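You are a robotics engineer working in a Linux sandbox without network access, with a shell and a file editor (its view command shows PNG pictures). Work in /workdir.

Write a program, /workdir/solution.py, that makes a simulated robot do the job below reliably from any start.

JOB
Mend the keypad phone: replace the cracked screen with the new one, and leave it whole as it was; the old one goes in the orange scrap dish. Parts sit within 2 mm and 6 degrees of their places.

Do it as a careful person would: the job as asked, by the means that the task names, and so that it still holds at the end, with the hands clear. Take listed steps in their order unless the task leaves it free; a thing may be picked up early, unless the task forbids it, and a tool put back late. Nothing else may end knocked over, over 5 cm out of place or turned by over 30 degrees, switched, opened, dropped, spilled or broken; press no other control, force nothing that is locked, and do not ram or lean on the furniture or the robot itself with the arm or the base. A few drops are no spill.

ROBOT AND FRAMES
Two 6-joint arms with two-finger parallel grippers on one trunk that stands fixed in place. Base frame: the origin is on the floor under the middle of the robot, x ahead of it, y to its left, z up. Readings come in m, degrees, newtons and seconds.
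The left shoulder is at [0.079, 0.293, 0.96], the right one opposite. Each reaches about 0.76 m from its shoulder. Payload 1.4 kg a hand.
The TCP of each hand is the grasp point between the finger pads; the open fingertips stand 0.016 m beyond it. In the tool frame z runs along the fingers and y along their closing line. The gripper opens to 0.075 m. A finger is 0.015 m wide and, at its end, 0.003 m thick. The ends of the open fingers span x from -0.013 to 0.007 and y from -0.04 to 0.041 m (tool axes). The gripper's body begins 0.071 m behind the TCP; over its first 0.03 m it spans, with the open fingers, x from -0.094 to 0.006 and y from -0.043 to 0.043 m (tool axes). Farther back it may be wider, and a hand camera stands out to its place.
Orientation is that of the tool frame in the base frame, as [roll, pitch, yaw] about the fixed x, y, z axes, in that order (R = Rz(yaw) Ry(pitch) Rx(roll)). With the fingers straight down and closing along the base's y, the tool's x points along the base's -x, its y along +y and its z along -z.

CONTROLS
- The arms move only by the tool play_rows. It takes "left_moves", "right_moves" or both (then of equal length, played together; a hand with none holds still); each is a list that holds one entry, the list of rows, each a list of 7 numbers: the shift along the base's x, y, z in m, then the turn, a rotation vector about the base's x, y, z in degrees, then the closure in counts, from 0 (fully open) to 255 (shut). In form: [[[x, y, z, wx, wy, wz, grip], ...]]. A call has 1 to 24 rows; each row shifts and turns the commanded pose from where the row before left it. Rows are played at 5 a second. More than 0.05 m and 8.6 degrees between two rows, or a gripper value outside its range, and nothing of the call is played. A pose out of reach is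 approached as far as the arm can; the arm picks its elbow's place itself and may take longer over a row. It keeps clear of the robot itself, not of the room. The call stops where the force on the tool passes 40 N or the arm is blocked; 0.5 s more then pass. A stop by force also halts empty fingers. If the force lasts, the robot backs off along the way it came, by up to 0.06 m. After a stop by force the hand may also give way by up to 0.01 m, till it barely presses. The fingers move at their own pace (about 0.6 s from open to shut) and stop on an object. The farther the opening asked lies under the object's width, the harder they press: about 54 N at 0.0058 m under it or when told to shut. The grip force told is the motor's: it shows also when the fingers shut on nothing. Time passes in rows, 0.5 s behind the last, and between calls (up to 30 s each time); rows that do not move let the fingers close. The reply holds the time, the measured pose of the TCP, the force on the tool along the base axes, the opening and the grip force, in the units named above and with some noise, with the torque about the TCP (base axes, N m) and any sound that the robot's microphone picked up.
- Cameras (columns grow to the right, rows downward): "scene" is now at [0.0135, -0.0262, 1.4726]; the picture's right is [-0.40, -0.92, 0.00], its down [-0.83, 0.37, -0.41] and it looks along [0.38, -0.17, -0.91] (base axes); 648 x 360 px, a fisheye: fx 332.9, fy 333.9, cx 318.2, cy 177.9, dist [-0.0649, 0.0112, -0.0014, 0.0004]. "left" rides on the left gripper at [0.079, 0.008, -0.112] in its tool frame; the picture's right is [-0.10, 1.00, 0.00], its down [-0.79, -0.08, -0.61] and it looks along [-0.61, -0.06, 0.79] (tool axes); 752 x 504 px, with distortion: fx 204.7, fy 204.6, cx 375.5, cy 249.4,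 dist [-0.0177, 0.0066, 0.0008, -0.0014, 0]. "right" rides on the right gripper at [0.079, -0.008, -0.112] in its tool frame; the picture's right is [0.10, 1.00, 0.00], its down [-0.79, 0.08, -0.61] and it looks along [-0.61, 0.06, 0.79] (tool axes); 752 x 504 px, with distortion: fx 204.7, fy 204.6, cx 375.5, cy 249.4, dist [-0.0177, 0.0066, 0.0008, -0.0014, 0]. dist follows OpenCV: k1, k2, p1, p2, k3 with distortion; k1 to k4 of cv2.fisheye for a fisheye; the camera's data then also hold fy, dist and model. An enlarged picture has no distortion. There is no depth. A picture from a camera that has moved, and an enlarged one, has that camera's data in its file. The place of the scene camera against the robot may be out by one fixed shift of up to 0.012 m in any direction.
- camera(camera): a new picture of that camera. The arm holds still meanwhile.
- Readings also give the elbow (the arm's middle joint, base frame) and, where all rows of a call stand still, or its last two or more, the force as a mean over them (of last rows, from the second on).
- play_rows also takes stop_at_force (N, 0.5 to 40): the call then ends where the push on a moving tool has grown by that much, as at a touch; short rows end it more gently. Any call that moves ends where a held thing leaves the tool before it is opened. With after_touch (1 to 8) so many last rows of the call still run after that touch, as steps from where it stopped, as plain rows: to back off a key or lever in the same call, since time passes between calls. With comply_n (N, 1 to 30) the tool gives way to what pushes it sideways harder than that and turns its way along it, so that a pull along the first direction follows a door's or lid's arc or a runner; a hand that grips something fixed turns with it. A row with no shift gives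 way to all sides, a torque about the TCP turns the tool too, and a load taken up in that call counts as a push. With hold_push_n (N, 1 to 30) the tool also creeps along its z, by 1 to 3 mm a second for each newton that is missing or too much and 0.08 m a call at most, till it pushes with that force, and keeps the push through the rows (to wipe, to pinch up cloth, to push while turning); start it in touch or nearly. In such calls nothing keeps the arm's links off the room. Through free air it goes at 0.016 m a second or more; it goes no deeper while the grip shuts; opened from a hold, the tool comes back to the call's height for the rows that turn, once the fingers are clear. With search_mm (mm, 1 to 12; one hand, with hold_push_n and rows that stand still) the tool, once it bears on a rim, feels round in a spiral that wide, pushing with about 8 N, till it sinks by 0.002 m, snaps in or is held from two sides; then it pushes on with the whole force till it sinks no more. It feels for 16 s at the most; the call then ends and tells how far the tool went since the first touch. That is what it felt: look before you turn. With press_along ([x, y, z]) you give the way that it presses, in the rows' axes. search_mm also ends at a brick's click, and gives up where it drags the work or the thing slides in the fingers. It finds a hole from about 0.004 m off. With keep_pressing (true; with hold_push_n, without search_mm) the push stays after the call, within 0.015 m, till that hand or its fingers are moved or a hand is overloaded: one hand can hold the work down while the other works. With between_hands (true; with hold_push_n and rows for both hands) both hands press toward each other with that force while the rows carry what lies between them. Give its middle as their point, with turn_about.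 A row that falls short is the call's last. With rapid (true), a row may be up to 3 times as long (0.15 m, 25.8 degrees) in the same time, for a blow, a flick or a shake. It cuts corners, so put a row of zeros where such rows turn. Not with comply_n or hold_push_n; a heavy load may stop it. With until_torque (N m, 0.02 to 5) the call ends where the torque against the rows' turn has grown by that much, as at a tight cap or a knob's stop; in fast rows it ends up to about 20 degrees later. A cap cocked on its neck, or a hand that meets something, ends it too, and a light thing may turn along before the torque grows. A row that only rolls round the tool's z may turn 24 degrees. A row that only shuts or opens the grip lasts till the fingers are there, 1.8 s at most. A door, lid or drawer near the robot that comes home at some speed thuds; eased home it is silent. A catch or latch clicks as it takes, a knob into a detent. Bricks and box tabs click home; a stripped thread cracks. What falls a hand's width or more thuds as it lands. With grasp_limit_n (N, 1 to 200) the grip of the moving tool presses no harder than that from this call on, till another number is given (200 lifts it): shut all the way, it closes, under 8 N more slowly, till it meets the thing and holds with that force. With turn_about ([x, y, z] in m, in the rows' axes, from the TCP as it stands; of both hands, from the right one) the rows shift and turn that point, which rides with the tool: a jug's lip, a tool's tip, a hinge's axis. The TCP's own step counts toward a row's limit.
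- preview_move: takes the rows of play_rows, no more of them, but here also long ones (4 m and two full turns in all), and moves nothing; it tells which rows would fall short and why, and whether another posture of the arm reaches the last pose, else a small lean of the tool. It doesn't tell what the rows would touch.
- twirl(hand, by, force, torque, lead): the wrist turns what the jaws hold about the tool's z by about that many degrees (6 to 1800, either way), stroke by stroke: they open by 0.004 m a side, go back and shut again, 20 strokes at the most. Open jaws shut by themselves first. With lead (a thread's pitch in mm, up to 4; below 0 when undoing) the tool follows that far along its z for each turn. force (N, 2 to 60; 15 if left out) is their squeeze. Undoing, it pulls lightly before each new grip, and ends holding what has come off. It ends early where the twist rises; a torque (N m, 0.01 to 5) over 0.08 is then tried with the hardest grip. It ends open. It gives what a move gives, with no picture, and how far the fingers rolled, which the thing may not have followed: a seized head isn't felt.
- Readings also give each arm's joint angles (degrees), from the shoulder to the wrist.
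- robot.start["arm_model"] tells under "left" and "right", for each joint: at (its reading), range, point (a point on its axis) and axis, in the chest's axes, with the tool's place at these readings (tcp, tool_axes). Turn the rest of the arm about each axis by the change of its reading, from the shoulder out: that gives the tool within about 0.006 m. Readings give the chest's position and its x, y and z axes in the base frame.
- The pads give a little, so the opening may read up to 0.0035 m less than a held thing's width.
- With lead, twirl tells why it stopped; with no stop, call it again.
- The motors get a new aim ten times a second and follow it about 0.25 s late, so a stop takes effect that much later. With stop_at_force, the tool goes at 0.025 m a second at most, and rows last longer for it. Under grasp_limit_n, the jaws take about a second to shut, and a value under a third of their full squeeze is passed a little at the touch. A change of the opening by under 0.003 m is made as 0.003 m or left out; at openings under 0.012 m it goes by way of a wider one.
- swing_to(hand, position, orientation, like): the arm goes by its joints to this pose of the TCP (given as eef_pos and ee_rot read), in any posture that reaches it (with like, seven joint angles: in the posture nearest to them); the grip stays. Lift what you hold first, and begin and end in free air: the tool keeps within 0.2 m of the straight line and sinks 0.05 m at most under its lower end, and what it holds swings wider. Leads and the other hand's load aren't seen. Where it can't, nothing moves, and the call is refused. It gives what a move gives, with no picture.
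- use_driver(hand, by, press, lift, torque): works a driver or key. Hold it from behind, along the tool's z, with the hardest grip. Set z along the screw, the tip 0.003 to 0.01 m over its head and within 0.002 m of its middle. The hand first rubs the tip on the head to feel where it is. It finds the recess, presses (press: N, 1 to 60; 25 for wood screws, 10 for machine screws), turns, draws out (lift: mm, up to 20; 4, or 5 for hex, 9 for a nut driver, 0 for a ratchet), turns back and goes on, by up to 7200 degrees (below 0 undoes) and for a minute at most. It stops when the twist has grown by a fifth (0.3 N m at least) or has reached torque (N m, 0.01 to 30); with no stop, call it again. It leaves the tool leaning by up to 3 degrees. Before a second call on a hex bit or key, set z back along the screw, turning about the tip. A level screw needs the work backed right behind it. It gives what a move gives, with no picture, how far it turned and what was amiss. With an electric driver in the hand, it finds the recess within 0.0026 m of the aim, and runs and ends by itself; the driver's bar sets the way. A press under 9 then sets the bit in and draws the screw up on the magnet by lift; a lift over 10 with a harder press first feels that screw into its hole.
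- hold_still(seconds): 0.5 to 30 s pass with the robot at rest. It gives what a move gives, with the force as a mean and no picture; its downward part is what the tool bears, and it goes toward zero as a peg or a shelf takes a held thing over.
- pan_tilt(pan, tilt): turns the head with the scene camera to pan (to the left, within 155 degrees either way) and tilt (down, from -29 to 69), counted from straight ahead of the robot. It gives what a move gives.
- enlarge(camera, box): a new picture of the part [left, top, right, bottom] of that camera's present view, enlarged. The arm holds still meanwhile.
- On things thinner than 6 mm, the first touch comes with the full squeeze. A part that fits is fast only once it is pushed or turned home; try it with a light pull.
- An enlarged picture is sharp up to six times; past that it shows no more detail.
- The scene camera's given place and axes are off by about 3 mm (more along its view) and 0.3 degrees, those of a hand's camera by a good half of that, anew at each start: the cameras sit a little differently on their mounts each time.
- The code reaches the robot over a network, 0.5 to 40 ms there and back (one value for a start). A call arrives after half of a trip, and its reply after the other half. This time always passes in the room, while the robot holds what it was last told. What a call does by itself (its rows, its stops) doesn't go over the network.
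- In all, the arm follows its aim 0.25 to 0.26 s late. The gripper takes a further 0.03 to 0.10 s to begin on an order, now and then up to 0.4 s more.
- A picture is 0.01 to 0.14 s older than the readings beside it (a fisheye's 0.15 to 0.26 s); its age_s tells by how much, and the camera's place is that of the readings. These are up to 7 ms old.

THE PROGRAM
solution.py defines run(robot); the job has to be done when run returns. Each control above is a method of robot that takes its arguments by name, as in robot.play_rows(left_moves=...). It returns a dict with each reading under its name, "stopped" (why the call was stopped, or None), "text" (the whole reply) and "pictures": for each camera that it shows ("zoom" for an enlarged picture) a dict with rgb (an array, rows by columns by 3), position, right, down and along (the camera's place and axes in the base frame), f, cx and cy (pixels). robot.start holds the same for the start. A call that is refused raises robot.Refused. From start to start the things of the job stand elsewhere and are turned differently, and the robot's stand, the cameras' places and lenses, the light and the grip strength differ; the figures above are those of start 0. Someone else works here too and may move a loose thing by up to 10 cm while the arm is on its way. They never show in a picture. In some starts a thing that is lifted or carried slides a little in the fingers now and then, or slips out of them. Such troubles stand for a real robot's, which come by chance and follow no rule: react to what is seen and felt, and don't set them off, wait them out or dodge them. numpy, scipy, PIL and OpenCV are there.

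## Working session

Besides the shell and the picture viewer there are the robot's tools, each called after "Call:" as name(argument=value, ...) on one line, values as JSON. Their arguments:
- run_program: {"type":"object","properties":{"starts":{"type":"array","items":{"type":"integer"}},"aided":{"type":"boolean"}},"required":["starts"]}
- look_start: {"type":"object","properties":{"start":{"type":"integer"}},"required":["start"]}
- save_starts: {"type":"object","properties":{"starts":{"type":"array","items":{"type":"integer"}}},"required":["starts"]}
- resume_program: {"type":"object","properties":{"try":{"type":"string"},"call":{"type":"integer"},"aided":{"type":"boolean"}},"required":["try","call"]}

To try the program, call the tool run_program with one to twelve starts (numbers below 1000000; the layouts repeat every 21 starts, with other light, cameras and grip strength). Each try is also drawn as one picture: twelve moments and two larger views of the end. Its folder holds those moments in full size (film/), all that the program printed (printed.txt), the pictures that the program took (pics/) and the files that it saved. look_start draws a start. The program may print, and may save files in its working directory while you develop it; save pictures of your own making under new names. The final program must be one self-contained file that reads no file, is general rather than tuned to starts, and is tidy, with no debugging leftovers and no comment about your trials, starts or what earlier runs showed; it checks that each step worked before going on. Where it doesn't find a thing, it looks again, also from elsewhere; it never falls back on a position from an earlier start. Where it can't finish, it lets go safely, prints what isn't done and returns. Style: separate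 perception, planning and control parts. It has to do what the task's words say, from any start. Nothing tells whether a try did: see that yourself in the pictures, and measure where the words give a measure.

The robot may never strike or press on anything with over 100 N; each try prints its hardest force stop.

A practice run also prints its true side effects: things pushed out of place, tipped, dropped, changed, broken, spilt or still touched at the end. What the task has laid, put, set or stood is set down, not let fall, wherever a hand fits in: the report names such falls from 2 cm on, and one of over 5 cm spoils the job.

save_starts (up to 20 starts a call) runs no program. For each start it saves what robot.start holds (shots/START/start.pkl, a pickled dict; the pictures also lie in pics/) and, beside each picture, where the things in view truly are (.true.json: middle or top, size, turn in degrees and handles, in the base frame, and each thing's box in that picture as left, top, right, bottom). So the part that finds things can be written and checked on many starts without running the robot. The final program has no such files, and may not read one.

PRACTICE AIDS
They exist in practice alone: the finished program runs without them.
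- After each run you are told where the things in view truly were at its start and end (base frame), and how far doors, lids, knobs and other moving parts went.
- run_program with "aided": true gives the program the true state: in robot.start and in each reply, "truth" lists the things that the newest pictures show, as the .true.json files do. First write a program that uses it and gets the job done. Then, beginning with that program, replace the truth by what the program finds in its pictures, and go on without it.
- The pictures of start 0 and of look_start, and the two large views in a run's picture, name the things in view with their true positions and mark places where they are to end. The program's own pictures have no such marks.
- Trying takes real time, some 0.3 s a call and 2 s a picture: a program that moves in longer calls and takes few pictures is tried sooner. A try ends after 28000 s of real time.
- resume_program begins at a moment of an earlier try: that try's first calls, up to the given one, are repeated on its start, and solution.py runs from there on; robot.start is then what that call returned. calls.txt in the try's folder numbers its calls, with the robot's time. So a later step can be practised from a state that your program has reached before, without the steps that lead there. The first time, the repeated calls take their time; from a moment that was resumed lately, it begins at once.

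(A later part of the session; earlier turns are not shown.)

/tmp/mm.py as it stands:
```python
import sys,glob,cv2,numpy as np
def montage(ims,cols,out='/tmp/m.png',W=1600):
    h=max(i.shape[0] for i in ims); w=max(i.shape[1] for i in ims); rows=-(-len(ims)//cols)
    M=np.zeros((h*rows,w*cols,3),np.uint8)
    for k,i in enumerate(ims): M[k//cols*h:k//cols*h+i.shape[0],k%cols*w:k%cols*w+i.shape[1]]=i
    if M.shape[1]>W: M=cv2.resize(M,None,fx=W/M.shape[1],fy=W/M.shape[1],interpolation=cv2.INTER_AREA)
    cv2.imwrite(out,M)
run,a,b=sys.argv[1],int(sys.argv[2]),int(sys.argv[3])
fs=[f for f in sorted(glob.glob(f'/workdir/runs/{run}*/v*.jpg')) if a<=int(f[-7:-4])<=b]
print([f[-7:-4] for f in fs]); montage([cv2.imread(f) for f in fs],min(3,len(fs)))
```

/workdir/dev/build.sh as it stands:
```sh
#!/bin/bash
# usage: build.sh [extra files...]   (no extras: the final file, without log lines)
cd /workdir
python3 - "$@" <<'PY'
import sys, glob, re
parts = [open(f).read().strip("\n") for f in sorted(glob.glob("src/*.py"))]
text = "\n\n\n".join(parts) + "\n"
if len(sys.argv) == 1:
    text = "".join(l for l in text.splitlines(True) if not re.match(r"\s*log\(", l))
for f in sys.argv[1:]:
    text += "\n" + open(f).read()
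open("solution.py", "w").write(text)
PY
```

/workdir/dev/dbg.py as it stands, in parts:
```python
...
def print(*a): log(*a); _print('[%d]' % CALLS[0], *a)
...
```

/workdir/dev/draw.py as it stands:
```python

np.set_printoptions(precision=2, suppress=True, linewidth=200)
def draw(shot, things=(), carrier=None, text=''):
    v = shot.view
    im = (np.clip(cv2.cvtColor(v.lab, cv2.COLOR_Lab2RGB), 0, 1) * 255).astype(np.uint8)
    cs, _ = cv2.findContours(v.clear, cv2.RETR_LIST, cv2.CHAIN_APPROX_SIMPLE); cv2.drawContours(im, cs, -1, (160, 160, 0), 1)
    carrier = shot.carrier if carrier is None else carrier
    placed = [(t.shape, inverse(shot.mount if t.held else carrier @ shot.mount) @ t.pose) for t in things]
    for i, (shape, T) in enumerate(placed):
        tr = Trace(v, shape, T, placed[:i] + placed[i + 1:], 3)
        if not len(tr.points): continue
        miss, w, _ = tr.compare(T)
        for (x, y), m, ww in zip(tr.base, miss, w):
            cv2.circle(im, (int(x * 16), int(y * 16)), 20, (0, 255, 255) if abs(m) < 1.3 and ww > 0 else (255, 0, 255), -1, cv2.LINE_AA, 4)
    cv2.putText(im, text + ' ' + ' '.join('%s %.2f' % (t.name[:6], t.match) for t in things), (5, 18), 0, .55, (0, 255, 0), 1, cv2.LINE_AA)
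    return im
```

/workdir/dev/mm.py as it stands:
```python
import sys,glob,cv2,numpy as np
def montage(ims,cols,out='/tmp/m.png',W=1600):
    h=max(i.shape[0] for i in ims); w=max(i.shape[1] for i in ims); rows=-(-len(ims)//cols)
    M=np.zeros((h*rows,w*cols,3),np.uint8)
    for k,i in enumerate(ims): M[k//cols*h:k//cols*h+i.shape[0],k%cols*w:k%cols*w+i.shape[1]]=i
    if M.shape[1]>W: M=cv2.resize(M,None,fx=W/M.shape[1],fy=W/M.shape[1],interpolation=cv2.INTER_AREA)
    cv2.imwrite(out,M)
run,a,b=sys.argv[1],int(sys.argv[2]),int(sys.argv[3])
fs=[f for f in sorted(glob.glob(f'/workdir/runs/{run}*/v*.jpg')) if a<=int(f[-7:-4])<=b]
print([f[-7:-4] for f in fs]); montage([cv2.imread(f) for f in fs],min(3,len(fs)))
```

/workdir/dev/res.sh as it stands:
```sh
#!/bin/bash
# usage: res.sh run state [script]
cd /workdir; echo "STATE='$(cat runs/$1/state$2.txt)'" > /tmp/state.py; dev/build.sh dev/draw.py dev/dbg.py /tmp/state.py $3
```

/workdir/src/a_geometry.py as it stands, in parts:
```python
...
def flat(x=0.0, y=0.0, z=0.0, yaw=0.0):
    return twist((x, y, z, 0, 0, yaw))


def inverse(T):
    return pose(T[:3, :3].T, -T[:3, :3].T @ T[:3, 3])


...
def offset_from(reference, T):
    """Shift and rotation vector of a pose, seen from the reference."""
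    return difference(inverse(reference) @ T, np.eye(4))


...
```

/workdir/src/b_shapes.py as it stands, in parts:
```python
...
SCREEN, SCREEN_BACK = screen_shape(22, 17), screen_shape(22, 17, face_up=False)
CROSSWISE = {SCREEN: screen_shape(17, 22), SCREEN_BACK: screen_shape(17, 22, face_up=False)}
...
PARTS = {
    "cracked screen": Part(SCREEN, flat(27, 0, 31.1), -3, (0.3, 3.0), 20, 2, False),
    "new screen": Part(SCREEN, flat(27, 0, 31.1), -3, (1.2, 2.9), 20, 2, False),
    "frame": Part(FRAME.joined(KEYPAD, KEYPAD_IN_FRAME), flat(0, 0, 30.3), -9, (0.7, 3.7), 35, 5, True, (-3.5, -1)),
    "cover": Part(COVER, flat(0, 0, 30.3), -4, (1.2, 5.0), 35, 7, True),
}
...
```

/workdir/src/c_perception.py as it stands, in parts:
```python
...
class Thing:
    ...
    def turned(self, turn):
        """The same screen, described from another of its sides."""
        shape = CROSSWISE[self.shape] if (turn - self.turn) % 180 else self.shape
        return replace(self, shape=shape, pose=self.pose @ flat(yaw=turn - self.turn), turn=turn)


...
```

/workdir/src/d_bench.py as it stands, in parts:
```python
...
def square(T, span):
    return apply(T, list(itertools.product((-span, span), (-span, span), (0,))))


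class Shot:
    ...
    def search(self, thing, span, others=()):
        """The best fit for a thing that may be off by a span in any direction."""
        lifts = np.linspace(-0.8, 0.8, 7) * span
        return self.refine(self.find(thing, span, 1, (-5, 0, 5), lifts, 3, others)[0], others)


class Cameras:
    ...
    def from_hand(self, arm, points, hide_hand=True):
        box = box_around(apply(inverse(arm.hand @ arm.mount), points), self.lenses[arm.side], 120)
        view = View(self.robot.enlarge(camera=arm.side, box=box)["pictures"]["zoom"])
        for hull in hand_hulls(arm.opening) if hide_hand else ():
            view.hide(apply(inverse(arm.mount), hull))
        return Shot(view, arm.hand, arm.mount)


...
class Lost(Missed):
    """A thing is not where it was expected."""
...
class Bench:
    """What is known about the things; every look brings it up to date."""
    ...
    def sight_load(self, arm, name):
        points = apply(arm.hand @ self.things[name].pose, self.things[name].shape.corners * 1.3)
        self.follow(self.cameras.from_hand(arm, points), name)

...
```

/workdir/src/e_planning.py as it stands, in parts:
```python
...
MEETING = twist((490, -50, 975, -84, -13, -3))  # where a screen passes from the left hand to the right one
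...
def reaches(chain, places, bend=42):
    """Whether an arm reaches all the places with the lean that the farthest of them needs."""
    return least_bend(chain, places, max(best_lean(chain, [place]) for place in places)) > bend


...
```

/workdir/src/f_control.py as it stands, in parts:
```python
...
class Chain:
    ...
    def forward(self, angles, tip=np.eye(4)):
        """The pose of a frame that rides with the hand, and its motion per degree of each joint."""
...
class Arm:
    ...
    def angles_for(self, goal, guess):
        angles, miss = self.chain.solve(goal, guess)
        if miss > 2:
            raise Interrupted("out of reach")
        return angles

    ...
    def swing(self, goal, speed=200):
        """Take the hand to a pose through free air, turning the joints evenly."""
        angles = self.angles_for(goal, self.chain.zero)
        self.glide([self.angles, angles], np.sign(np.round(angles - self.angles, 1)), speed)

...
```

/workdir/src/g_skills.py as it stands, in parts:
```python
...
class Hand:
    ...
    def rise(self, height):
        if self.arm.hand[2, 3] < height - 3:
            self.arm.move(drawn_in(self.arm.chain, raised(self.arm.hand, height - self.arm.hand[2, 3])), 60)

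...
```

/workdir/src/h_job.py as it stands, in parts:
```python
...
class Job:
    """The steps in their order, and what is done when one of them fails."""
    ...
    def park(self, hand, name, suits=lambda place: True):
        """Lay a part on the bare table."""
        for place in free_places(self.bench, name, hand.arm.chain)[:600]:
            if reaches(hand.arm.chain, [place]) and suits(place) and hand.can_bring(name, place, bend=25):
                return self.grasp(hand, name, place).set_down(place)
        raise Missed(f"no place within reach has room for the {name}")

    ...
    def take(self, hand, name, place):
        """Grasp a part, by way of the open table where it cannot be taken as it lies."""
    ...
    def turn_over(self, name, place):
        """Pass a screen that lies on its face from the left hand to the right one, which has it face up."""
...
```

View /tmp/m.png

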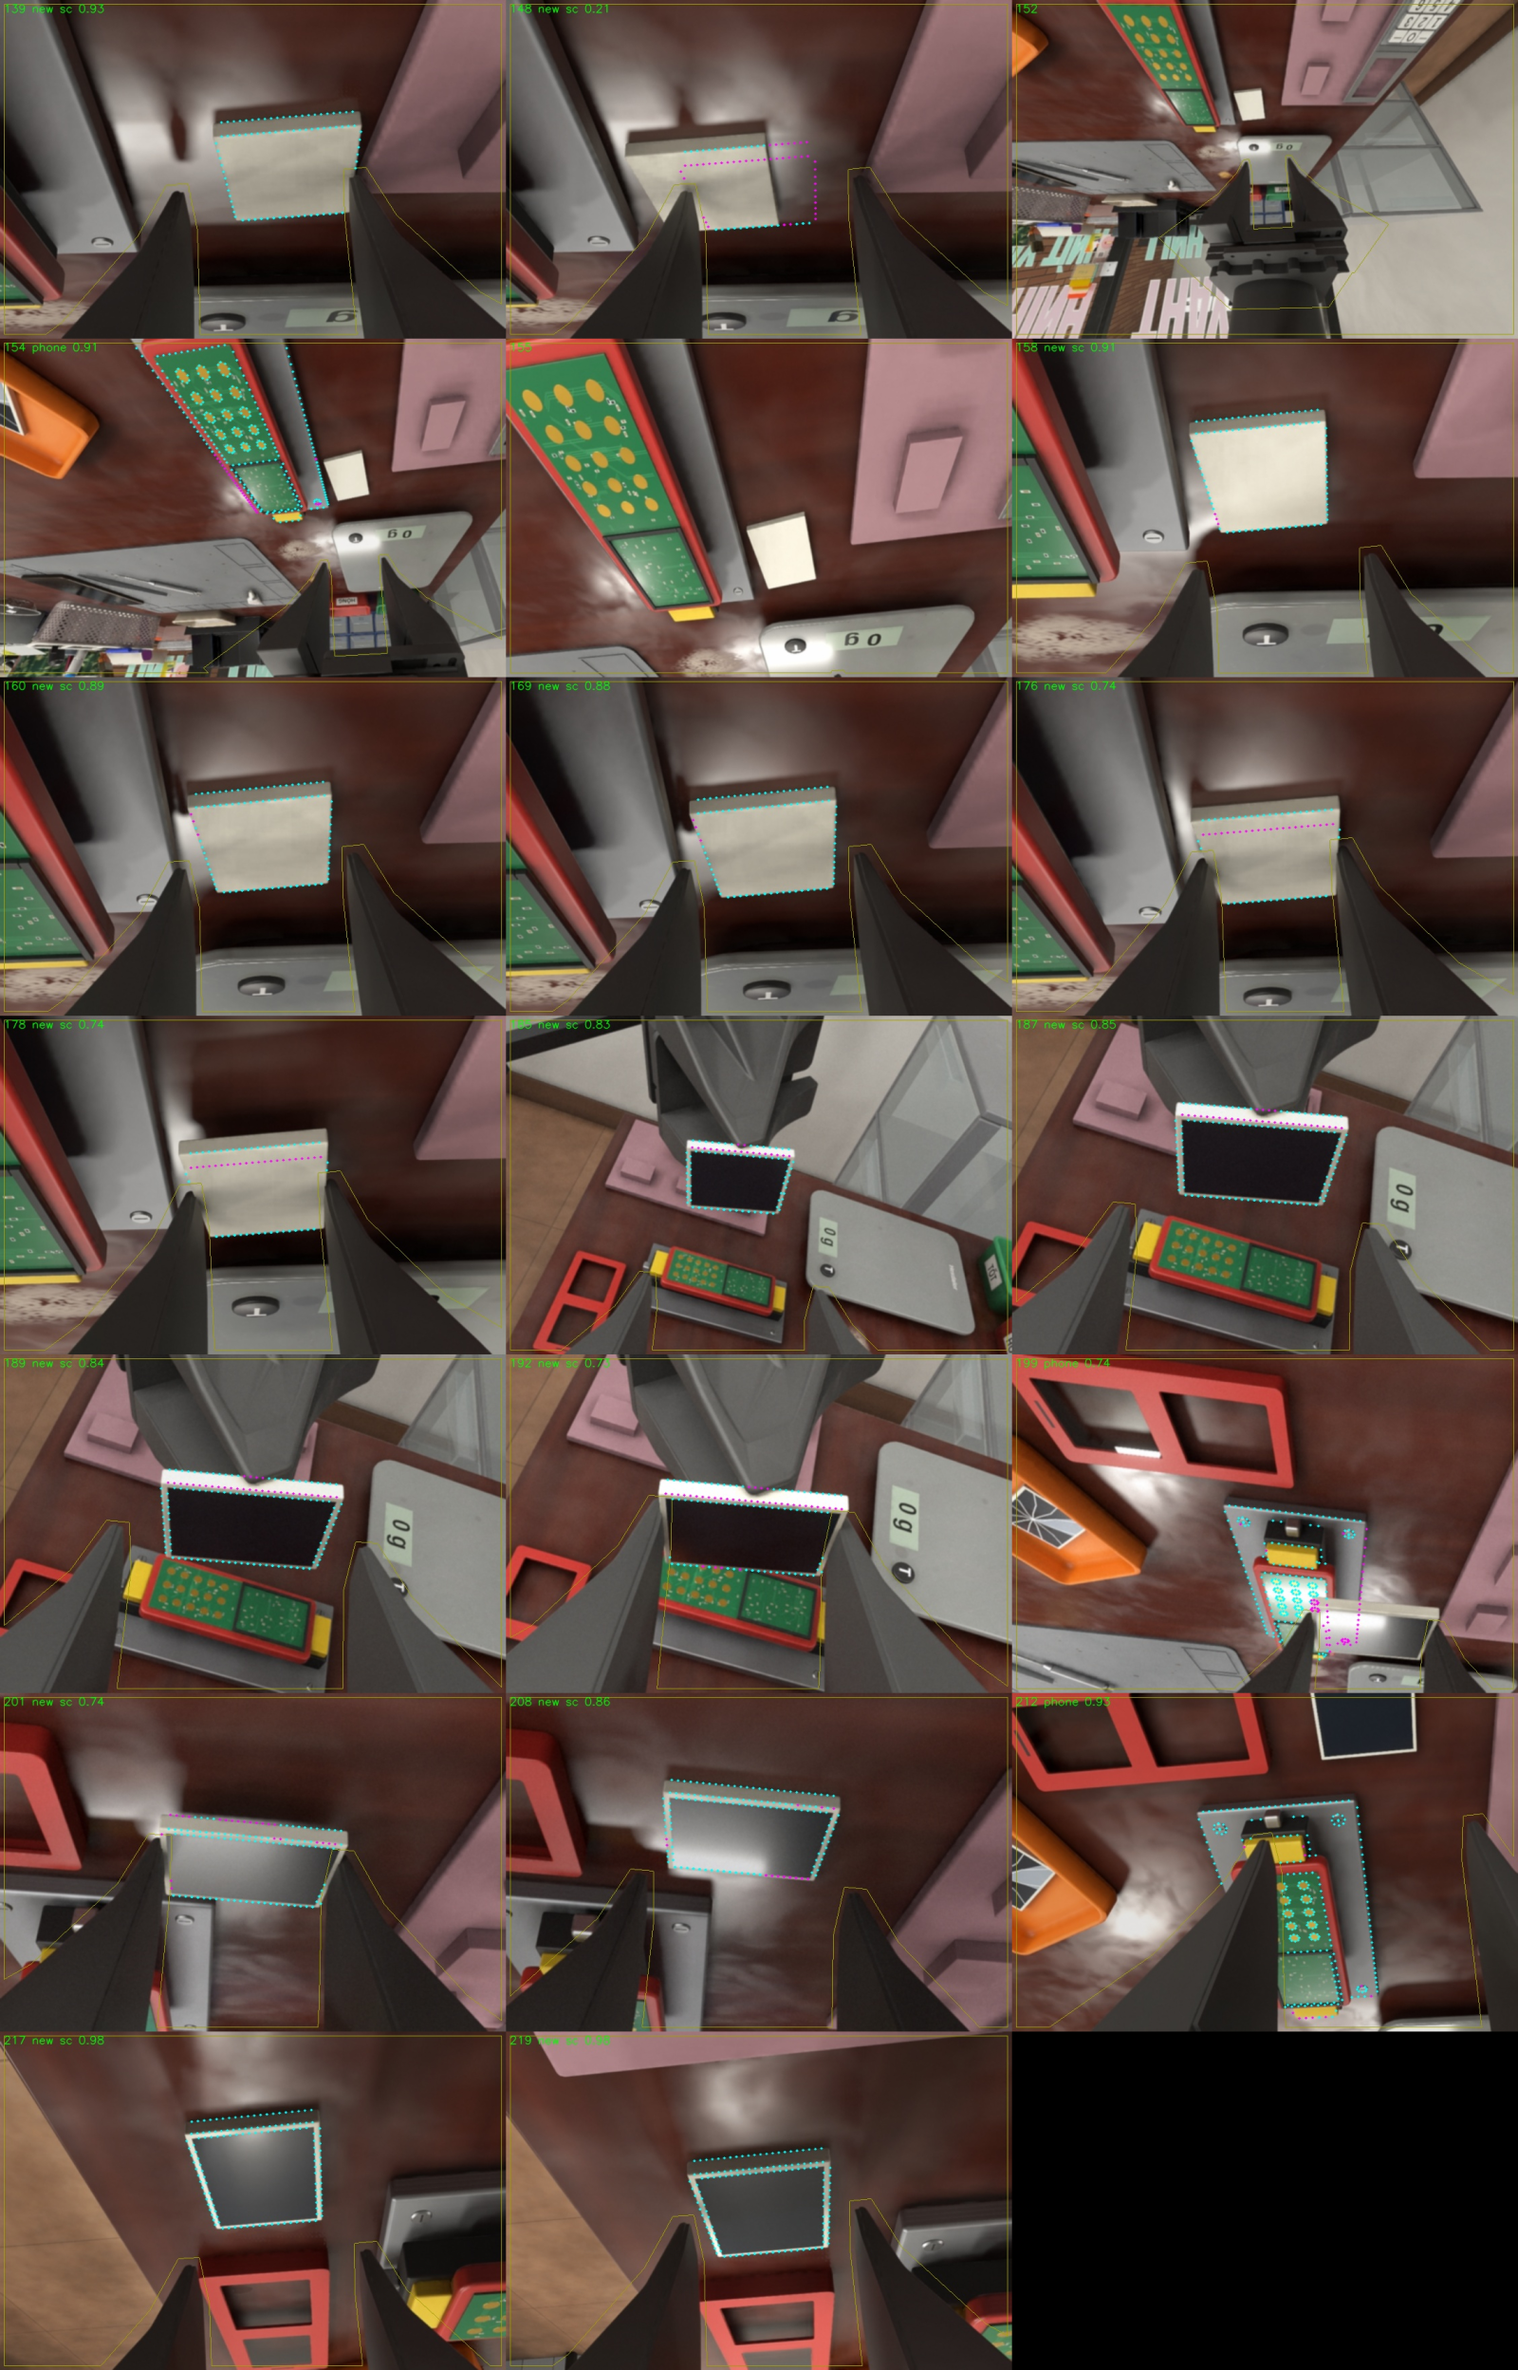

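```bash
cd /workdir; cat > dev/flip.py <<'E'

_pb = Job.put_back
_done = []
def _put_back(self, name):
    if name == 'new screen' and not _done:
        so = Bench.sight_offer
        def so2(bench, arm, screen, span):
            screen = replace(screen, shape=CROSSWISE[SCREEN_BACK])
            shot = bench.cameras.from_hand(arm, np.r_[square(screen.pose, 22 + span), square(arm.hand, 30)])
            return shot.search(screen, span)
        Bench.sight_offer = so2
        seat = self.bench.vise @ PARTS[name].seat
        try: self.turn_over(name, seat)
        finally: Bench.sight_offer = so
        _done.append(1)
        self.park(self.right, name, lambda spot: reaches(self.left.arm.chain, [spot @ flat(yaw=-90), seat]))
        self.bench.things[name] = replace(self.bench.things[name].turned(0), shape=SCREEN)
        print('FACE DOWN')
        raise Lost(name)
    _pb(self, name)
Job.put_back = _put_back
E
dev/build.sh dev/draw.py dev/dbg.py dev/flip.py; cat dev/sum.sh
```

```text
#!/bin/bash
for r in /workdir/runs/$1_start*; do echo $(basename $r) $(grep -c "\] grip" $r/log.txt) grips, $(grep -c "slide" $r/log.txt) slides, $(grep -c "sink" $r/log.txt) sinks, snaps: $(grep "snap$" $r/log.txt | cut -d' ' -f3 | tr '\n' ' ') presses $(grep -c "press 0.7" $r/log.txt) $(grep cpu $r/log.txt); done
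```

Call:
run_program(starts=[0,3,5,8,12,17])

```text
start 0: the program ran to its end; ended at 554 s after 335 calls; force stops 0; side effects: none; picture: runs/075_start0/film.png
truly, at the start (base frame, m): new screen middle [0.539, 0.177, 0.766], turned -92.0 degrees; keypad middle [0.488, 0.1, 0.786], turned -90.0 degrees; front cover middle [0.515, 0.1, 0.784], turned -90.0 degrees; cracked screen middle [0.542, 0.1, 0.783], turned -90.0 degrees; orange scrap dish top [0.515, -0.026, 0.754], turned -92.0 degrees; scrap dish middle [0.515, -0.026, 0.76], turned -92.0 degrees; screen rest middle [0.483, 0.213, 0.757], turned -92.0 degrees
truly, at the end (base frame, m): new screen middle [0.542, 0.1, 0.783], turned -90.0 degrees; keypad middle [0.488, 0.1, 0.786], turned -90.0 degrees; screen frame middle [0.515, 0.1, 0.783], turned -90.0 degrees; front cover middle [0.515, 0.1, 0.784], turned -90.0 degrees; cracked screen middle [0.514, -0.024, 0.756], turned -108.0 degrees; orange scrap dish top [0.515, -0.026, 0.754], turned -92.0 degrees; screen rest middle [0.483, 0.213, 0.757], turned -92.0 degrees
truly, parts that move: kitchen scale tare button slides from 0 (shut) to 2 (open) mm: -0 at the start, -0 to -0 on the way, -0 at the end
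[152] FACE DOWN
[152] Trouble: the new screen is not where it was expected.
[178] Trouble: the new screen is not where it was expected.
[335] The phone is mended.

start 3: the program ran to its end; ended at 517 s after 318 calls; force stops 0; side effects: none; picture: runs/075_start3/film.png
truly, at the start (base frame, m): new screen middle [0.504, 0.27, 0.766], turned -89.0 degrees; keypad middle [0.438, 0.15, 0.786], turned -90.0 degrees; front cover middle [0.465, 0.15, 0.784], turned -90.0 degrees; cracked screen middle [0.492, 0.15, 0.783], turned -90.0 degrees; orange scrap dish top [0.458, 0.046, 0.754], turned -86.0 degrees; screen rest middle [0.445, 0.303, 0.757], turned -89.0 degrees; scrap dish middle [0.458, 0.046, 0.76], turned -86.0 degrees; kitchen scale tare button middle [0.584, 0.215, 0.769], slid to -0.0 (shut 0.0, open 0.002); kitchen scale middle [0.67, 0.27, 0.759], turned -90.0 degrees
truly, at the end (base frame, m): new screen middle [0.492, 0.15, 0.783], turned -90.0 degrees; keypad middle [0.438, 0.15, 0.786], turned -90.0 degrees; screen frame middle [0.465, 0.15, 0.783], turned -90.0 degrees; front cover middle [0.465, 0.15, 0.784], turned -90.0 degrees; cracked screen middle [0.459, 0.047, 0.756], turned -101.0 degrees; orange scrap dish top [0.458, 0.046, 0.754], turned -86.0 degrees; screen rest middle [0.445, 0.303, 0.757], turned -89.0 degrees; kitchen scale tare button middle [0.584, 0.215, 0.769], slid to -0.0 (shut 0.0, open 0.002)
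truly, parts that move: kitchen scale tare button slides from 0 (shut) to 2 (open) mm: -0 at the start, -0 to -0 on the way, -0 at the end; tweezer leg turns from 0 (shut) to 3 (open) degrees: -0 at the start, -0 to -0 on the way, -0 at the end
[153] FACE DOWN
[153] Trouble: the new screen is not where it was expected.
[318] The phone is mended.

start 5: the program ran to its end; ended at 534 s after 337 calls; force stops 0; side effects: none; picture: runs/075_start5/film.png
truly, at the start (base frame, m): new screen middle [0.521, 0.183, 0.766], turned -91.0 degrees; keypad middle [0.488, 0.05, 0.786], turned -90.0 degrees; front cover middle [0.515, 0.05, 0.784], turned -90.0 degrees; cracked screen middle [0.542, 0.05, 0.783], turned -90.0 degrees; orange scrap dish top [0.466, -0.103, 0.754], turned -69.0 degrees; screen rest middle [0.464, 0.218, 0.757], turned -91.0 degrees; scrap dish middle [0.466, -0.103, 0.76], turned -69.0 degrees; kitchen scale tare button middle [0.634, 0.115, 0.769], slid to -0.0 (shut 0.0, open 0.002); kitchen scale middle [0.72, 0.17, 0.759], turned -90.0 degrees
truly, at the end (base frame, m): new screen middle [0.542, 0.05, 0.783], turned 90.0 degrees; keypad middle [0.488, 0.05, 0.786], turned -90.0 degrees; screen frame middle [0.515, 0.05, 0.783], turned -90.0 degrees; front cover middle [0.515, 0.05, 0.784], turned -90.0 degrees; cracked screen middle [0.468, -0.105, 0.756], turned -143.0 degrees; orange scrap dish top [0.467, -0.103, 0.754], turned -69.0 degrees; screen rest middle [0.464, 0.218, 0.757], turned -91.0 degrees; scrap dish middle [0.467, -0.103, 0.76], turned -69.0 degrees
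truly, parts that move: kitchen scale tare button slides from 0 (shut) to 2 (open) mm: -0 at the start, -0 to -0 on the way, -0 at the end; tweezer leg turns from 0 (shut) to 3 (open) degrees: -0 at the start, -0 to -0 on the way, -0 at the end
[150] FACE DOWN
[150] Trouble: the new screen is not where it was expected.
[177] Trouble: stopped in row 7 (left hand): the held thing left the tool; the commanded pose is now the measured one.
[337] The phone is mended.

start 8: the program ran to its end; ended at 282 s after 136 calls; force stops 0; side effects: none; picture: runs/075_start8/film.png
truly, at the start (base frame, m): new screen middle [0.439, 0.196, 0.766], turned -100.0 degrees; keypad middle [0.388, 0.1, 0.786], turned -90.0 degrees; front cover middle [0.415, 0.1, 0.784], turned -90.0 degrees; cracked screen middle [0.442, 0.1, 0.783], turned -90.0 degrees; orange scrap dish top [0.34, -0.001, 0.754], turned -105.0 degrees; scrap dish middle [0.34, -0.001, 0.76], turned -105.0 degrees; screen rest middle [0.387, 0.239, 0.757], turned -100.0 degrees; kitchen scale tare button middle [0.534, 0.165, 0.769], slid to -0.0 (shut 0.0, open 0.002); kitchen scale middle [0.62, 0.22, 0.759], turned -90.0 degrees
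truly, at the end (base frame, m): new screen middle [0.617, -0.096, 0.755], turned -54.0 degrees; keypad middle [0.395, 0.267, 0.769], turned -99.0 degrees; screen frame middle [0.421, 0.263, 0.766], turned -99.0 degrees; front cover middle [0.449, -0.02, 0.754], turned 179.0 degrees; cracked screen middle [0.339, 0.001, 0.756], turned -120.0 degrees; orange scrap dish top [0.34, -0.001, 0.754], turned -105.0 degrees; screen rest middle [0.387, 0.239, 0.757], turned -100.0 degrees; kitchen scale tare button middle [0.534, 0.165, 0.769], slid to -0.0 (shut 0.0, open 0.002); scrap dish middle [0.34, -0.001, 0.76], turned -105.0 degrees
truly, parts that move: kitchen scale tare button slides from 0 (shut) to 2 (open) mm: -0 at the start, -0 to -0 on the way, -0 at the end; tweezer leg turns from 0 (shut) to 3 (open) degrees: -0 at the start, -0 to -0 on the way, -0 at the end
[116] Trouble: stopped in row 18 (left hand): the held thing left the tool; the commanded pose is now the measured one.
[122] Trouble: out of reach.
[126] Trouble: the phone is not where it was expected.
[129] Trouble: the phone is not where it was expected.
[132] Trouble: the phone is not where it was expected.
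[135] Trouble: the phone is not where it was expected.
[136] Not done: put in the new screen; press the frame back on; press the cover back on; see the keypad in its place.

start 12: the program ran to its end; ended at 323 s after 190 calls; force stops 0; side effects: none; picture: runs/075_start12/film.png
truly, at the start (base frame, m): new screen middle [0.427, 0.209, 0.766], turned -99.0 degrees; keypad middle [0.388, 0.1, 0.786], turned -90.0 degrees; front cover middle [0.415, 0.1, 0.784], turned -90.0 degrees; cracked screen middle [0.442, 0.1, 0.783], turned -90.0 degrees; orange scrap dish top [0.34, -0.03, 0.754], turned -91.0 degrees; scrap dish middle [0.34, -0.03, 0.76], turned -91.0 degrees; screen rest middle [0.375, 0.252, 0.757], turned -99.0 degrees; kitchen scale tare button middle [0.534, 0.165, 0.769], slid to -0.0 (shut 0.0, open 0.002); kitchen scale middle [0.62, 0.22, 0.759], turned -90.0 degrees
truly, at the end (base frame, m): new screen middle [0.419, 0.103, 0.785], turned 180.0 degrees; keypad middle [0.383, 0.28, 0.769], turned -99.0 degrees; screen frame middle [0.41, 0.276, 0.766], turned -99.0 degrees; front cover middle [0.45, -0.019, 0.754], turned -180.0 degrees; cracked screen middle [0.339, -0.029, 0.756], turned -106.0 degrees; orange scrap dish top [0.34, -0.03, 0.754], turned -91.0 degrees; screen rest middle [0.375, 0.252, 0.757], turned -99.0 degrees; scrap dish middle [0.34, -0.03, 0.76], turned -91.0 degrees; kitchen scale tare button middle [0.534, 0.165, 0.769], slid to -0.0 (shut 0.0, open 0.002)
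truly, parts that move: kitchen scale tare button slides from 0 (shut) to 2 (open) mm: -0 at the start, -0 to -0 on the way, -0 at the end; tweezer leg turns from 0 (shut) to 3 (open) degrees: -0 at the start, -0 to -0 on the way, -0 at the end
[138] Trouble: no place within reach has room for the new screen.
[139] Trouble: no place within reach has room for the new screen.
[140] Trouble: no place within reach has room for the new screen.
[141] Trouble: no place within reach has room for the new screen.
[142] Trouble: no place within reach has room for the new screen.
[143] Trouble: no place within reach has room for the new screen.
[146] Trouble: the phone is not where it was expected.
[149] Trouble: the phone is not where it was expected.
[152] Trouble: the phone is not where it was expected.
[155] Trouble: the phone is not where it was expected.
[158] Trouble: the phone is not where it was expected.
[161] Trouble: the phone is not where it was expected.
[190] Not done: put in the new screen; press the frame back on; press the cover back on; see the keypad in its place.

start 17: the program ran to its end; ended at 729 s after 401 calls; force stops 0; side effects: none; picture: runs/075_start17/film.png
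truly, at the start (base frame, m): new screen middle [0.488, 0.124, 0.766], turned -84.0 degrees; keypad middle [0.438, 0.0, 0.786], turned -90.0 degrees; front cover middle [0.465, 0.0, 0.784], turned -90.0 degrees; cracked screen middle [0.492, 0.0, 0.783], turned -90.0 degrees; orange scrap dish top [0.449, -0.219, 0.754], turned -72.0 degrees; screen rest middle [0.427, 0.152, 0.757], turned -84.0 degrees; scrap dish middle [0.449, -0.219, 0.76], turned -72.0 degrees; kitchen scale tare button middle [0.584, 0.065, 0.769], slid to -0.0 (shut 0.0, open 0.002); kitchen scale middle [0.67, 0.12, 0.759], turned -90.0 degrees
truly, at the end (base frame, m): new screen middle [0.533, -0.059, 0.756], turned 76.0 degrees; keypad middle [0.423, 0.185, 0.769], turned -83.0 degrees; screen frame middle [0.45, 0.188, 0.766], turned -83.0 degrees; front cover middle [0.399, -0.096, 0.754], turned -90.0 degrees; cracked screen middle [0.45, -0.218, 0.756], turned -72.0 degrees; orange scrap dish top [0.448, -0.218, 0.754], turned -72.0 degrees; scrap dish middle [0.448, -0.218, 0.76], turned -72.0 degrees; screen rest middle [0.427, 0.152, 0.757], turned -84.0 degrees
truly, parts that move: kitchen scale tare button slides from 0 (shut) to 2 (open) mm: -0 at the start, -0 to -0 on the way, -0 at the end; tweezer leg turns from 0 (shut) to 3 (open) degrees: -0 at the start, -0 to -0 on the way, -0 at the end
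[148] Trouble: stopped in row 9 (left hand): the held thing left the tool; the commanded pose is now the measured one.
[204] Trouble: the other hand got no grip on the new screen.
[209] Trouble: stopped in row 12 (left hand): the held thing left the tool; the commanded pose is now the measured one.
[296] FACE DOWN
[296] Trouble: the new screen is not where it was expected.
[360] Trouble: the jaws got no good grip on the new screen.
[378] Trouble: stopped in row 23 (left hand): the held thing left the tool; the commanded pose is now the measured one.
[384] Trouble: the new screen is not where it was expected.
[401] Not done: put in the new screen; press the frame back on; press the cover back on; see the keypad in its place.
```

```bash
cd /workdir; for s in 8 5 17; do echo "--- $s"; awk '/put in the new/{f=1} f' runs/075_start$s/log.txt | grep -B7 -A2 "left the tool" | cut -c1-150; done; grep -l "left the tool" runs/*_start5/printed.txt runs/*_start8/printed.txt runs/*_start17/printed.txt
```

```text
--- 8
[104]   end left 23.89 1.22
[106]   end left 6.04 1.51
[107]   end left 1.49 1.25
[108]   end left 1.23 1.76
[109]   end left 1.76 1.23
[112] grip new screen 33.0 2.11 2.39 0.97
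[115]   end left 68.76 0.44
[116] Trouble: stopped in row 18 (left hand): the held thing left the tool; the commanded pose is now the measured one.
[119]   end left 478.12 2.21
[122] Trouble: out of reach.
--- 5
[165]   end left 26.92 0.58
[167]   end left 6.36 0.59
[168]   end left 0.45 0.74
[169]   end left 1.0 0.71
[170]   end left 0.51 1.38
[173] grip new screen 33.2 1.59 2.54 0.67
[176]   end left 86.31 1.18
[177] Trouble: stopped in row 7 (left hand): the held thing left the tool; the commanded pose is now the measured one.
[180]   end left 512.37 2.18
[184]   end left 455.62 3.43
--- 17
[136]   end left 19.19 0.23
[138]   end left 5.26 3.18
[139]   end left 3.15 2.99
[140]   end left 3.05 1.73
[141]   end left 1.6 0.5
[144] grip new screen 32.9 2.84 3.98 0.86
[147]   end left 67.08 2.34
[148] Trouble: stopped in row 9 (left hand): the held thing left the tool; the commanded pose is now the measured one.
[151]   end left 464.91 1.79
[155]   end left 439.47 4.96
--
[199]   end right 9.45 2.0
[200] taken 0.6 [ 0.38 -1.73 -0.76 -0.04 -0.17  0.18]
[202]   end right 60.0 1.52
[204]   end right 271.13 1.87
[204] Trouble: the other hand got no grip on the new screen.
[205] == put in the new screen 341.8
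[207]   end left 132.18 2.05
[209] Trouble: stopped in row 12 (left hand): the held thing left the tool; the commanded pose is now the measured one.
[212]   end left 527.01 3.88
[216]   end left 519.69 11.63
--
[366]   end left 22.7 1.6
[368]   end left 3.85 0.73
[369]   end left 1.08 1.46
[370]   end left 2.33 2.83
[371]   end left 3.01 0.63
[374] grip new screen 32.9 2.85 1.68 0.73
[377]   end left 86.51 2.8
[378] Trouble: stopped in row 23 (left hand): the held thing left the tool; the commanded pose is now the measured one.
[380]   end left 200.61 1.07
[382]   end left 52.08 4.0
runs/075_start5/printed.txt
runs/075_start8/printed.txt
runs/075_start17/printed.txt
```

```bash
cd /workdir; awk '/put in the new/{f=1} f' runs/075_start12/log.txt | head -50 | cut -c1-150; python3 dev/mm.py 075_start12 115 150
```

```text
[105] == put in the new screen None
[107]   end left 29.79 1.04
[108]   end left 258.39 1.48
[109]   end left 15.4 2.16
[111]   end left 26.02 1.01
[113]   end left 4.63 2.97
[114]   end left 2.94 2.48
[115]   end left 2.45 0.74
[118] grip new screen 33.1 1.99 2.42 0.97
[121]   end left 72.93 1.2
[123]   end left 298.74 1.43
[126]   end right 306.24 1.2
[128]   end right 32.95 2.3
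[130]   end right 17.39 0.14
[132]   end right 10.32 0.64
[133] taken 43.2 [ 0.66 -0.88 -0.47 -0.05 -0.25 -0.43]
[136]   end left 60.0 0.56
[138]   end left 411.65 1.61
[138] Trouble: no place within reach has room for the new screen.
[139] == put in the new screen 224.8
[139] Trouble: no place within reach has room for the new screen.
[140] == put in the new screen 232.0
[140] Trouble: no place within reach has room for the new screen.
[141] == put in the new screen 239.1
[141] Trouble: no place within reach has room for the new screen.
[142] == put in the new screen 246.7
[142] Trouble: no place within reach has room for the new screen.
[143] == put in the new screen 253.8
[143] Trouble: no place within reach has room for the new screen.
[145]   end right 281.0 1.01
[146] Trouble: the phone is not where it was expected.
[148]   end right 1.41 1.12
[149] Trouble: the phone is not where it was expected.
[151]   end right 0.64 0.56
[152] Trouble: the phone is not where it was expected.
[154]   end right 1.08 0.53
[155] Trouble: the phone is not where it was expected.
[157]   end right 1.48 0.51
[158] Trouble: the phone is not where it was expected.
[160]   end right 0.41 1.11
[161] Trouble: the phone is not where it was expected.
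[162]   end right 132.25 1.92
[187]   end right 22.0 2.93
[189]   end right 23.78 1.26
[190]   end right 474.45 0.95
[190] Not done: put in the new screen; press the frame back on; press the cover back on; see the keypad in its place.
[190] cpu 56.75
['118', '120', '127', '129', '131', '134', '146', '149']
```

View /tmp/m.png

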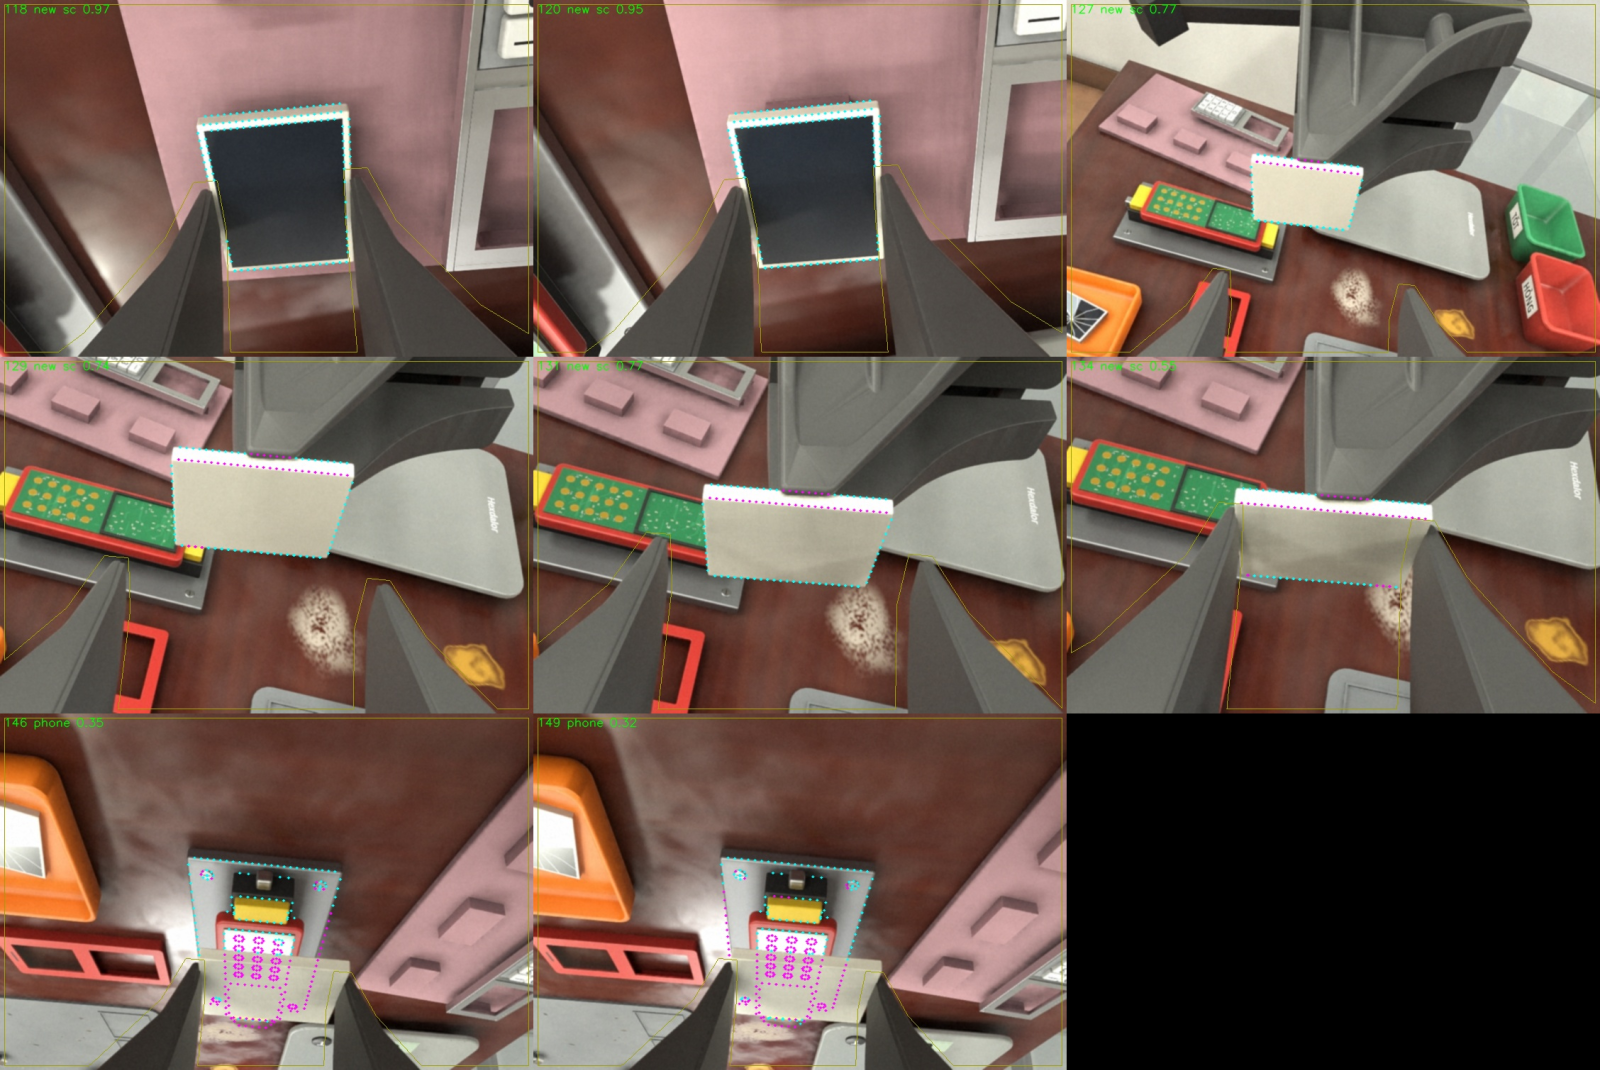

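```bash
cd /workdir; for f in $(grep -l "left the tool" runs/*/printed.txt); do r=$(basename $(dirname $f)); s=${r##*start}; echo "$r n=$(grep -c 'left the tool' $f) DROP=$(grep -c DROP $f) runs_of_start=$(ls -d runs/*_start$s | wc -l) $(grep 'left the tool' $f | head -3 | sed 's/Trouble: stopped in//; s/: the held.*//' | tr '\n' ';')"; done; for s in 5 8 17; do echo $s $(ls -d runs/*_start$s | sed 's/runs.//; s/_start.*//' | tr '\n' ' '); done
```

```text
014_start2 n=2 DROP=0 runs_of_start=20 STOP stopped in row 2 (left hand);up 145.6 hand [444.33  -4.8  817.3 ] F [-9.0, 8.4, -0.6] None open 0.0255 0.0 stopped in row 2 (left hand);
053_start40 n=1 DROP=0 runs_of_start=2 [105]  row 13 (right hand);
054_start43 n=1 DROP=0 runs_of_start=1 [108]  row 9 (left hand);
055_start54 n=1 DROP=0 runs_of_start=1 [83]  row 7 (left hand);
063_start12 n=1 DROP=2 runs_of_start=4 [144]  row 4 (left hand);
063_start18 n=1 DROP=2 runs_of_start=2 [237]  row 1 (left hand);
067_start93 n=1 DROP=0 runs_of_start=2 [99]  row 6 (left hand);
068_start113 n=1 DROP=0 runs_of_start=1 [126]  row 5 (left hand);
069_start127 n=1 DROP=0 runs_of_start=1 [116]  row 5 (left hand);
070_start130 n=1 DROP=0 runs_of_start=1 [120]  row 12 (left hand);
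071_start148 n=1 DROP=0 runs_of_start=1 [88]  row 7 (left hand);
071_start152 n=1 DROP=0 runs_of_start=4 [118]  row 10 (left hand);
075_start17 n=3 DROP=0 runs_of_start=3 [148]  row 9 (left hand);[209]  row 12 (left hand);[378]  row 23 (left hand);
075_start5 n=1 DROP=0 runs_of_start=7 [177]  row 7 (left hand);
075_start8 n=1 DROP=0 runs_of_start=7 [116]  row 18 (left hand);
5 018 041 059 060 062 063 075
8 018 041 059 060 062 063 075
17 042 063 075
```

```bash
cd /workdir; ls runs/075_start8/state*; cat > /tmp/after.py <<'E'
def AFTER(job):
    def put_back(name):
        seat = job.bench.vise @ PARTS[name].seat
        h = job.take(job.left, name, seat); arm = h.arm
        h.rise(job.bench.vise[2, 3] + 100)
        a0 = arm.angles; a1 = arm.angles_for(MEETING @ inverse(h.load), arm.chain.zero)
        def look(t):
            job.bench.sight_load(arm, name); print(t, round(arm.opening, 2), offset_from(h.load, np.eye(4)), round(job.bench.things[name].match, 2), robot_force())
        robot_force = lambda: arm.robot.last.get('left_gripper_force')
        look('start')
        try:
            for s in (0.2, 0.4, 0.6, 0.8, 1.0, 0.5, 0, 1, 0, 1, 0):
                arm.swing(arm.chain.forward(a0 + s * (a1 - a0))[0], 100); look(s)
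        except Interrupted as e: print('INT', e)
        raise SystemExit
    job.put_back = put_back
E
dev/res.sh 075_start8 $(ls runs/075_start8/state* | sed 's/.*state//; s/.txt//' | awk '$1<116' | tail -1) /tmp/after.py; grep "==" runs/075_start8/log.txt
```

```text
runs/075_start8/state006.txt
runs/075_start8/state017.txt
runs/075_start8/state043.txt
runs/075_start8/state073.txt
runs/075_start8/state098.txt
runs/075_start8/state123.txt
runs/075_start8/state127.txt
runs/075_start8/state130.txt
runs/075_start8/state133.txt
[0] == find the things 0.0
[6] == check the hand's camera None
[17] == take off the cover None
[43] == take off the frame None
[73] == put the cracked screen in the dish None
[98] == put in the new screen None
[123] == put in the new screen 188.8
[127] == put in the new screen 214.2
[130] == put in the new screen 235.5
[133] == put in the new screen 257.2
```

Call:
resume_program(try="075_start8", call=98)

```text
start 8: the program ran to its end; ended at 181 s after 25 calls; force stops 0; side effects: none; picture: runs/076_start8/film.png
truly, at the start (base frame, m): new screen middle [0.439, 0.196, 0.766], turned -100.0 degrees; keypad middle [0.388, 0.1, 0.786], turned -90.0 degrees; front cover middle [0.415, 0.1, 0.784], turned -90.0 degrees; cracked screen middle [0.442, 0.1, 0.783], turned -90.0 degrees; orange scrap dish top [0.34, -0.001, 0.754], turned -105.0 degrees; scrap dish middle [0.34, -0.001, 0.76], turned -105.0 degrees; screen rest middle [0.387, 0.239, 0.757], turned -100.0 degrees; kitchen scale tare button middle [0.534, 0.165, 0.769], slid to -0.0 (shut 0.0, open 0.002); kitchen scale middle [0.62, 0.22, 0.759], turned -90.0 degrees
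truly, at the end (base frame, m): new screen middle [0.544, -0.119, 0.755], turned 133.0 degrees; keypad middle [0.395, 0.267, 0.769], turned -99.0 degrees; screen frame middle [0.421, 0.263, 0.766], turned -99.0 degrees; front cover middle [0.449, -0.02, 0.754], turned 179.0 degrees; cracked screen middle [0.339, 0.001, 0.756], turned -120.0 degrees; orange scrap dish top [0.34, -0.001, 0.754], turned -105.0 degrees; kitchen scale tare button middle [0.534, 0.165, 0.769], slid to -0.0 (shut 0.0, open 0.002); scrap dish middle [0.34, -0.001, 0.76], turned -105.0 degrees; glue cap middle [0.704, -0.075, 0.763], turned -122.0 degrees; precision screwdriver middle [0.641, -0.217, 0.758], turned -57.0 degrees; glue tube middle [0.753, -0.098, 0.763], turned -123.0 degrees; silicone work mat middle [0.678, -0.202, 0.751], turned -90.0 degrees; kitchen scale middle [0.62, 0.22, 0.759], turned -90.0 degrees; tweezers middle [0.635, -0.281, 0.757], turned 22.0 degrees; tweezer leg middle [0.641, -0.282, 0.757], turned to -0.0 degrees (shut 0.0, open 3.0); screen rest middle [0.387, 0.239, 0.757], turned -100.0 degrees
truly, parts that move: kitchen scale tare button slides from 0 (shut) to 2 (open) mm: -0 at the start, -0 to -0 on the way, -0 at the end; tweezer leg turns from 0 (shut) to 3 (open) degrees: -0 at the start, -0 to -0 on the way, -0 at the end
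[116] start 33.0 [-1.66  0.    1.38 -0.03 -3.99  0.09] 0.91 None
[118] 0.2 33.0 [-1.64  0.01  1.31 -0.13 -3.92  0.09] 0.83 None
[120] 0.4 33.0 [-1.76  0.02  1.45 -0.14 -3.8   0.05] 0.84 None
[122] 0.6 33.0 [-1.9   0.05  1.66 -0.39 -3.75 -0.09] 0.87 None
[123] INT stopped in row 6 (left hand): the held thing left the tool; the commanded pose is now the measured one
```

```bash
cd /workdir; python3 dev/mm.py 076_start8 114 125; tail -12 runs/076_start8/calls.txt; tail -8 runs/076_start8/log.txt
```

```text
['114', '116', '118', '120', '122']
112 167.9 s enlarge
113 169.5 s play_rows
114 169.6 s enlarge
115 172.4 s play_rows
116 172.4 s enlarge
117 174.8 s play_rows
118 174.8 s enlarge
119 176.9 s play_rows
120 176.9 s enlarge
121 178.8 s play_rows
122 178.8 s enlarge
123 181.4 s play_rows
[117]   end left 90.13 1.35
[118] 0.2 33.0 [-1.64  0.01  1.31 -0.13 -3.92  0.09] 0.83 None
[119]   end left 77.67 0.35
[120] 0.4 33.0 [-1.76  0.02  1.45 -0.14 -3.8   0.05] 0.84 None
[121]   end left 66.13 1.12
[122] 0.6 33.0 [-1.9   0.05  1.66 -0.39 -3.75 -0.09] 0.87 None
[123] INT stopped in row 6 (left hand): the held thing left the tool; the commanded pose is now the measured one
[123] cpu 1.83
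```

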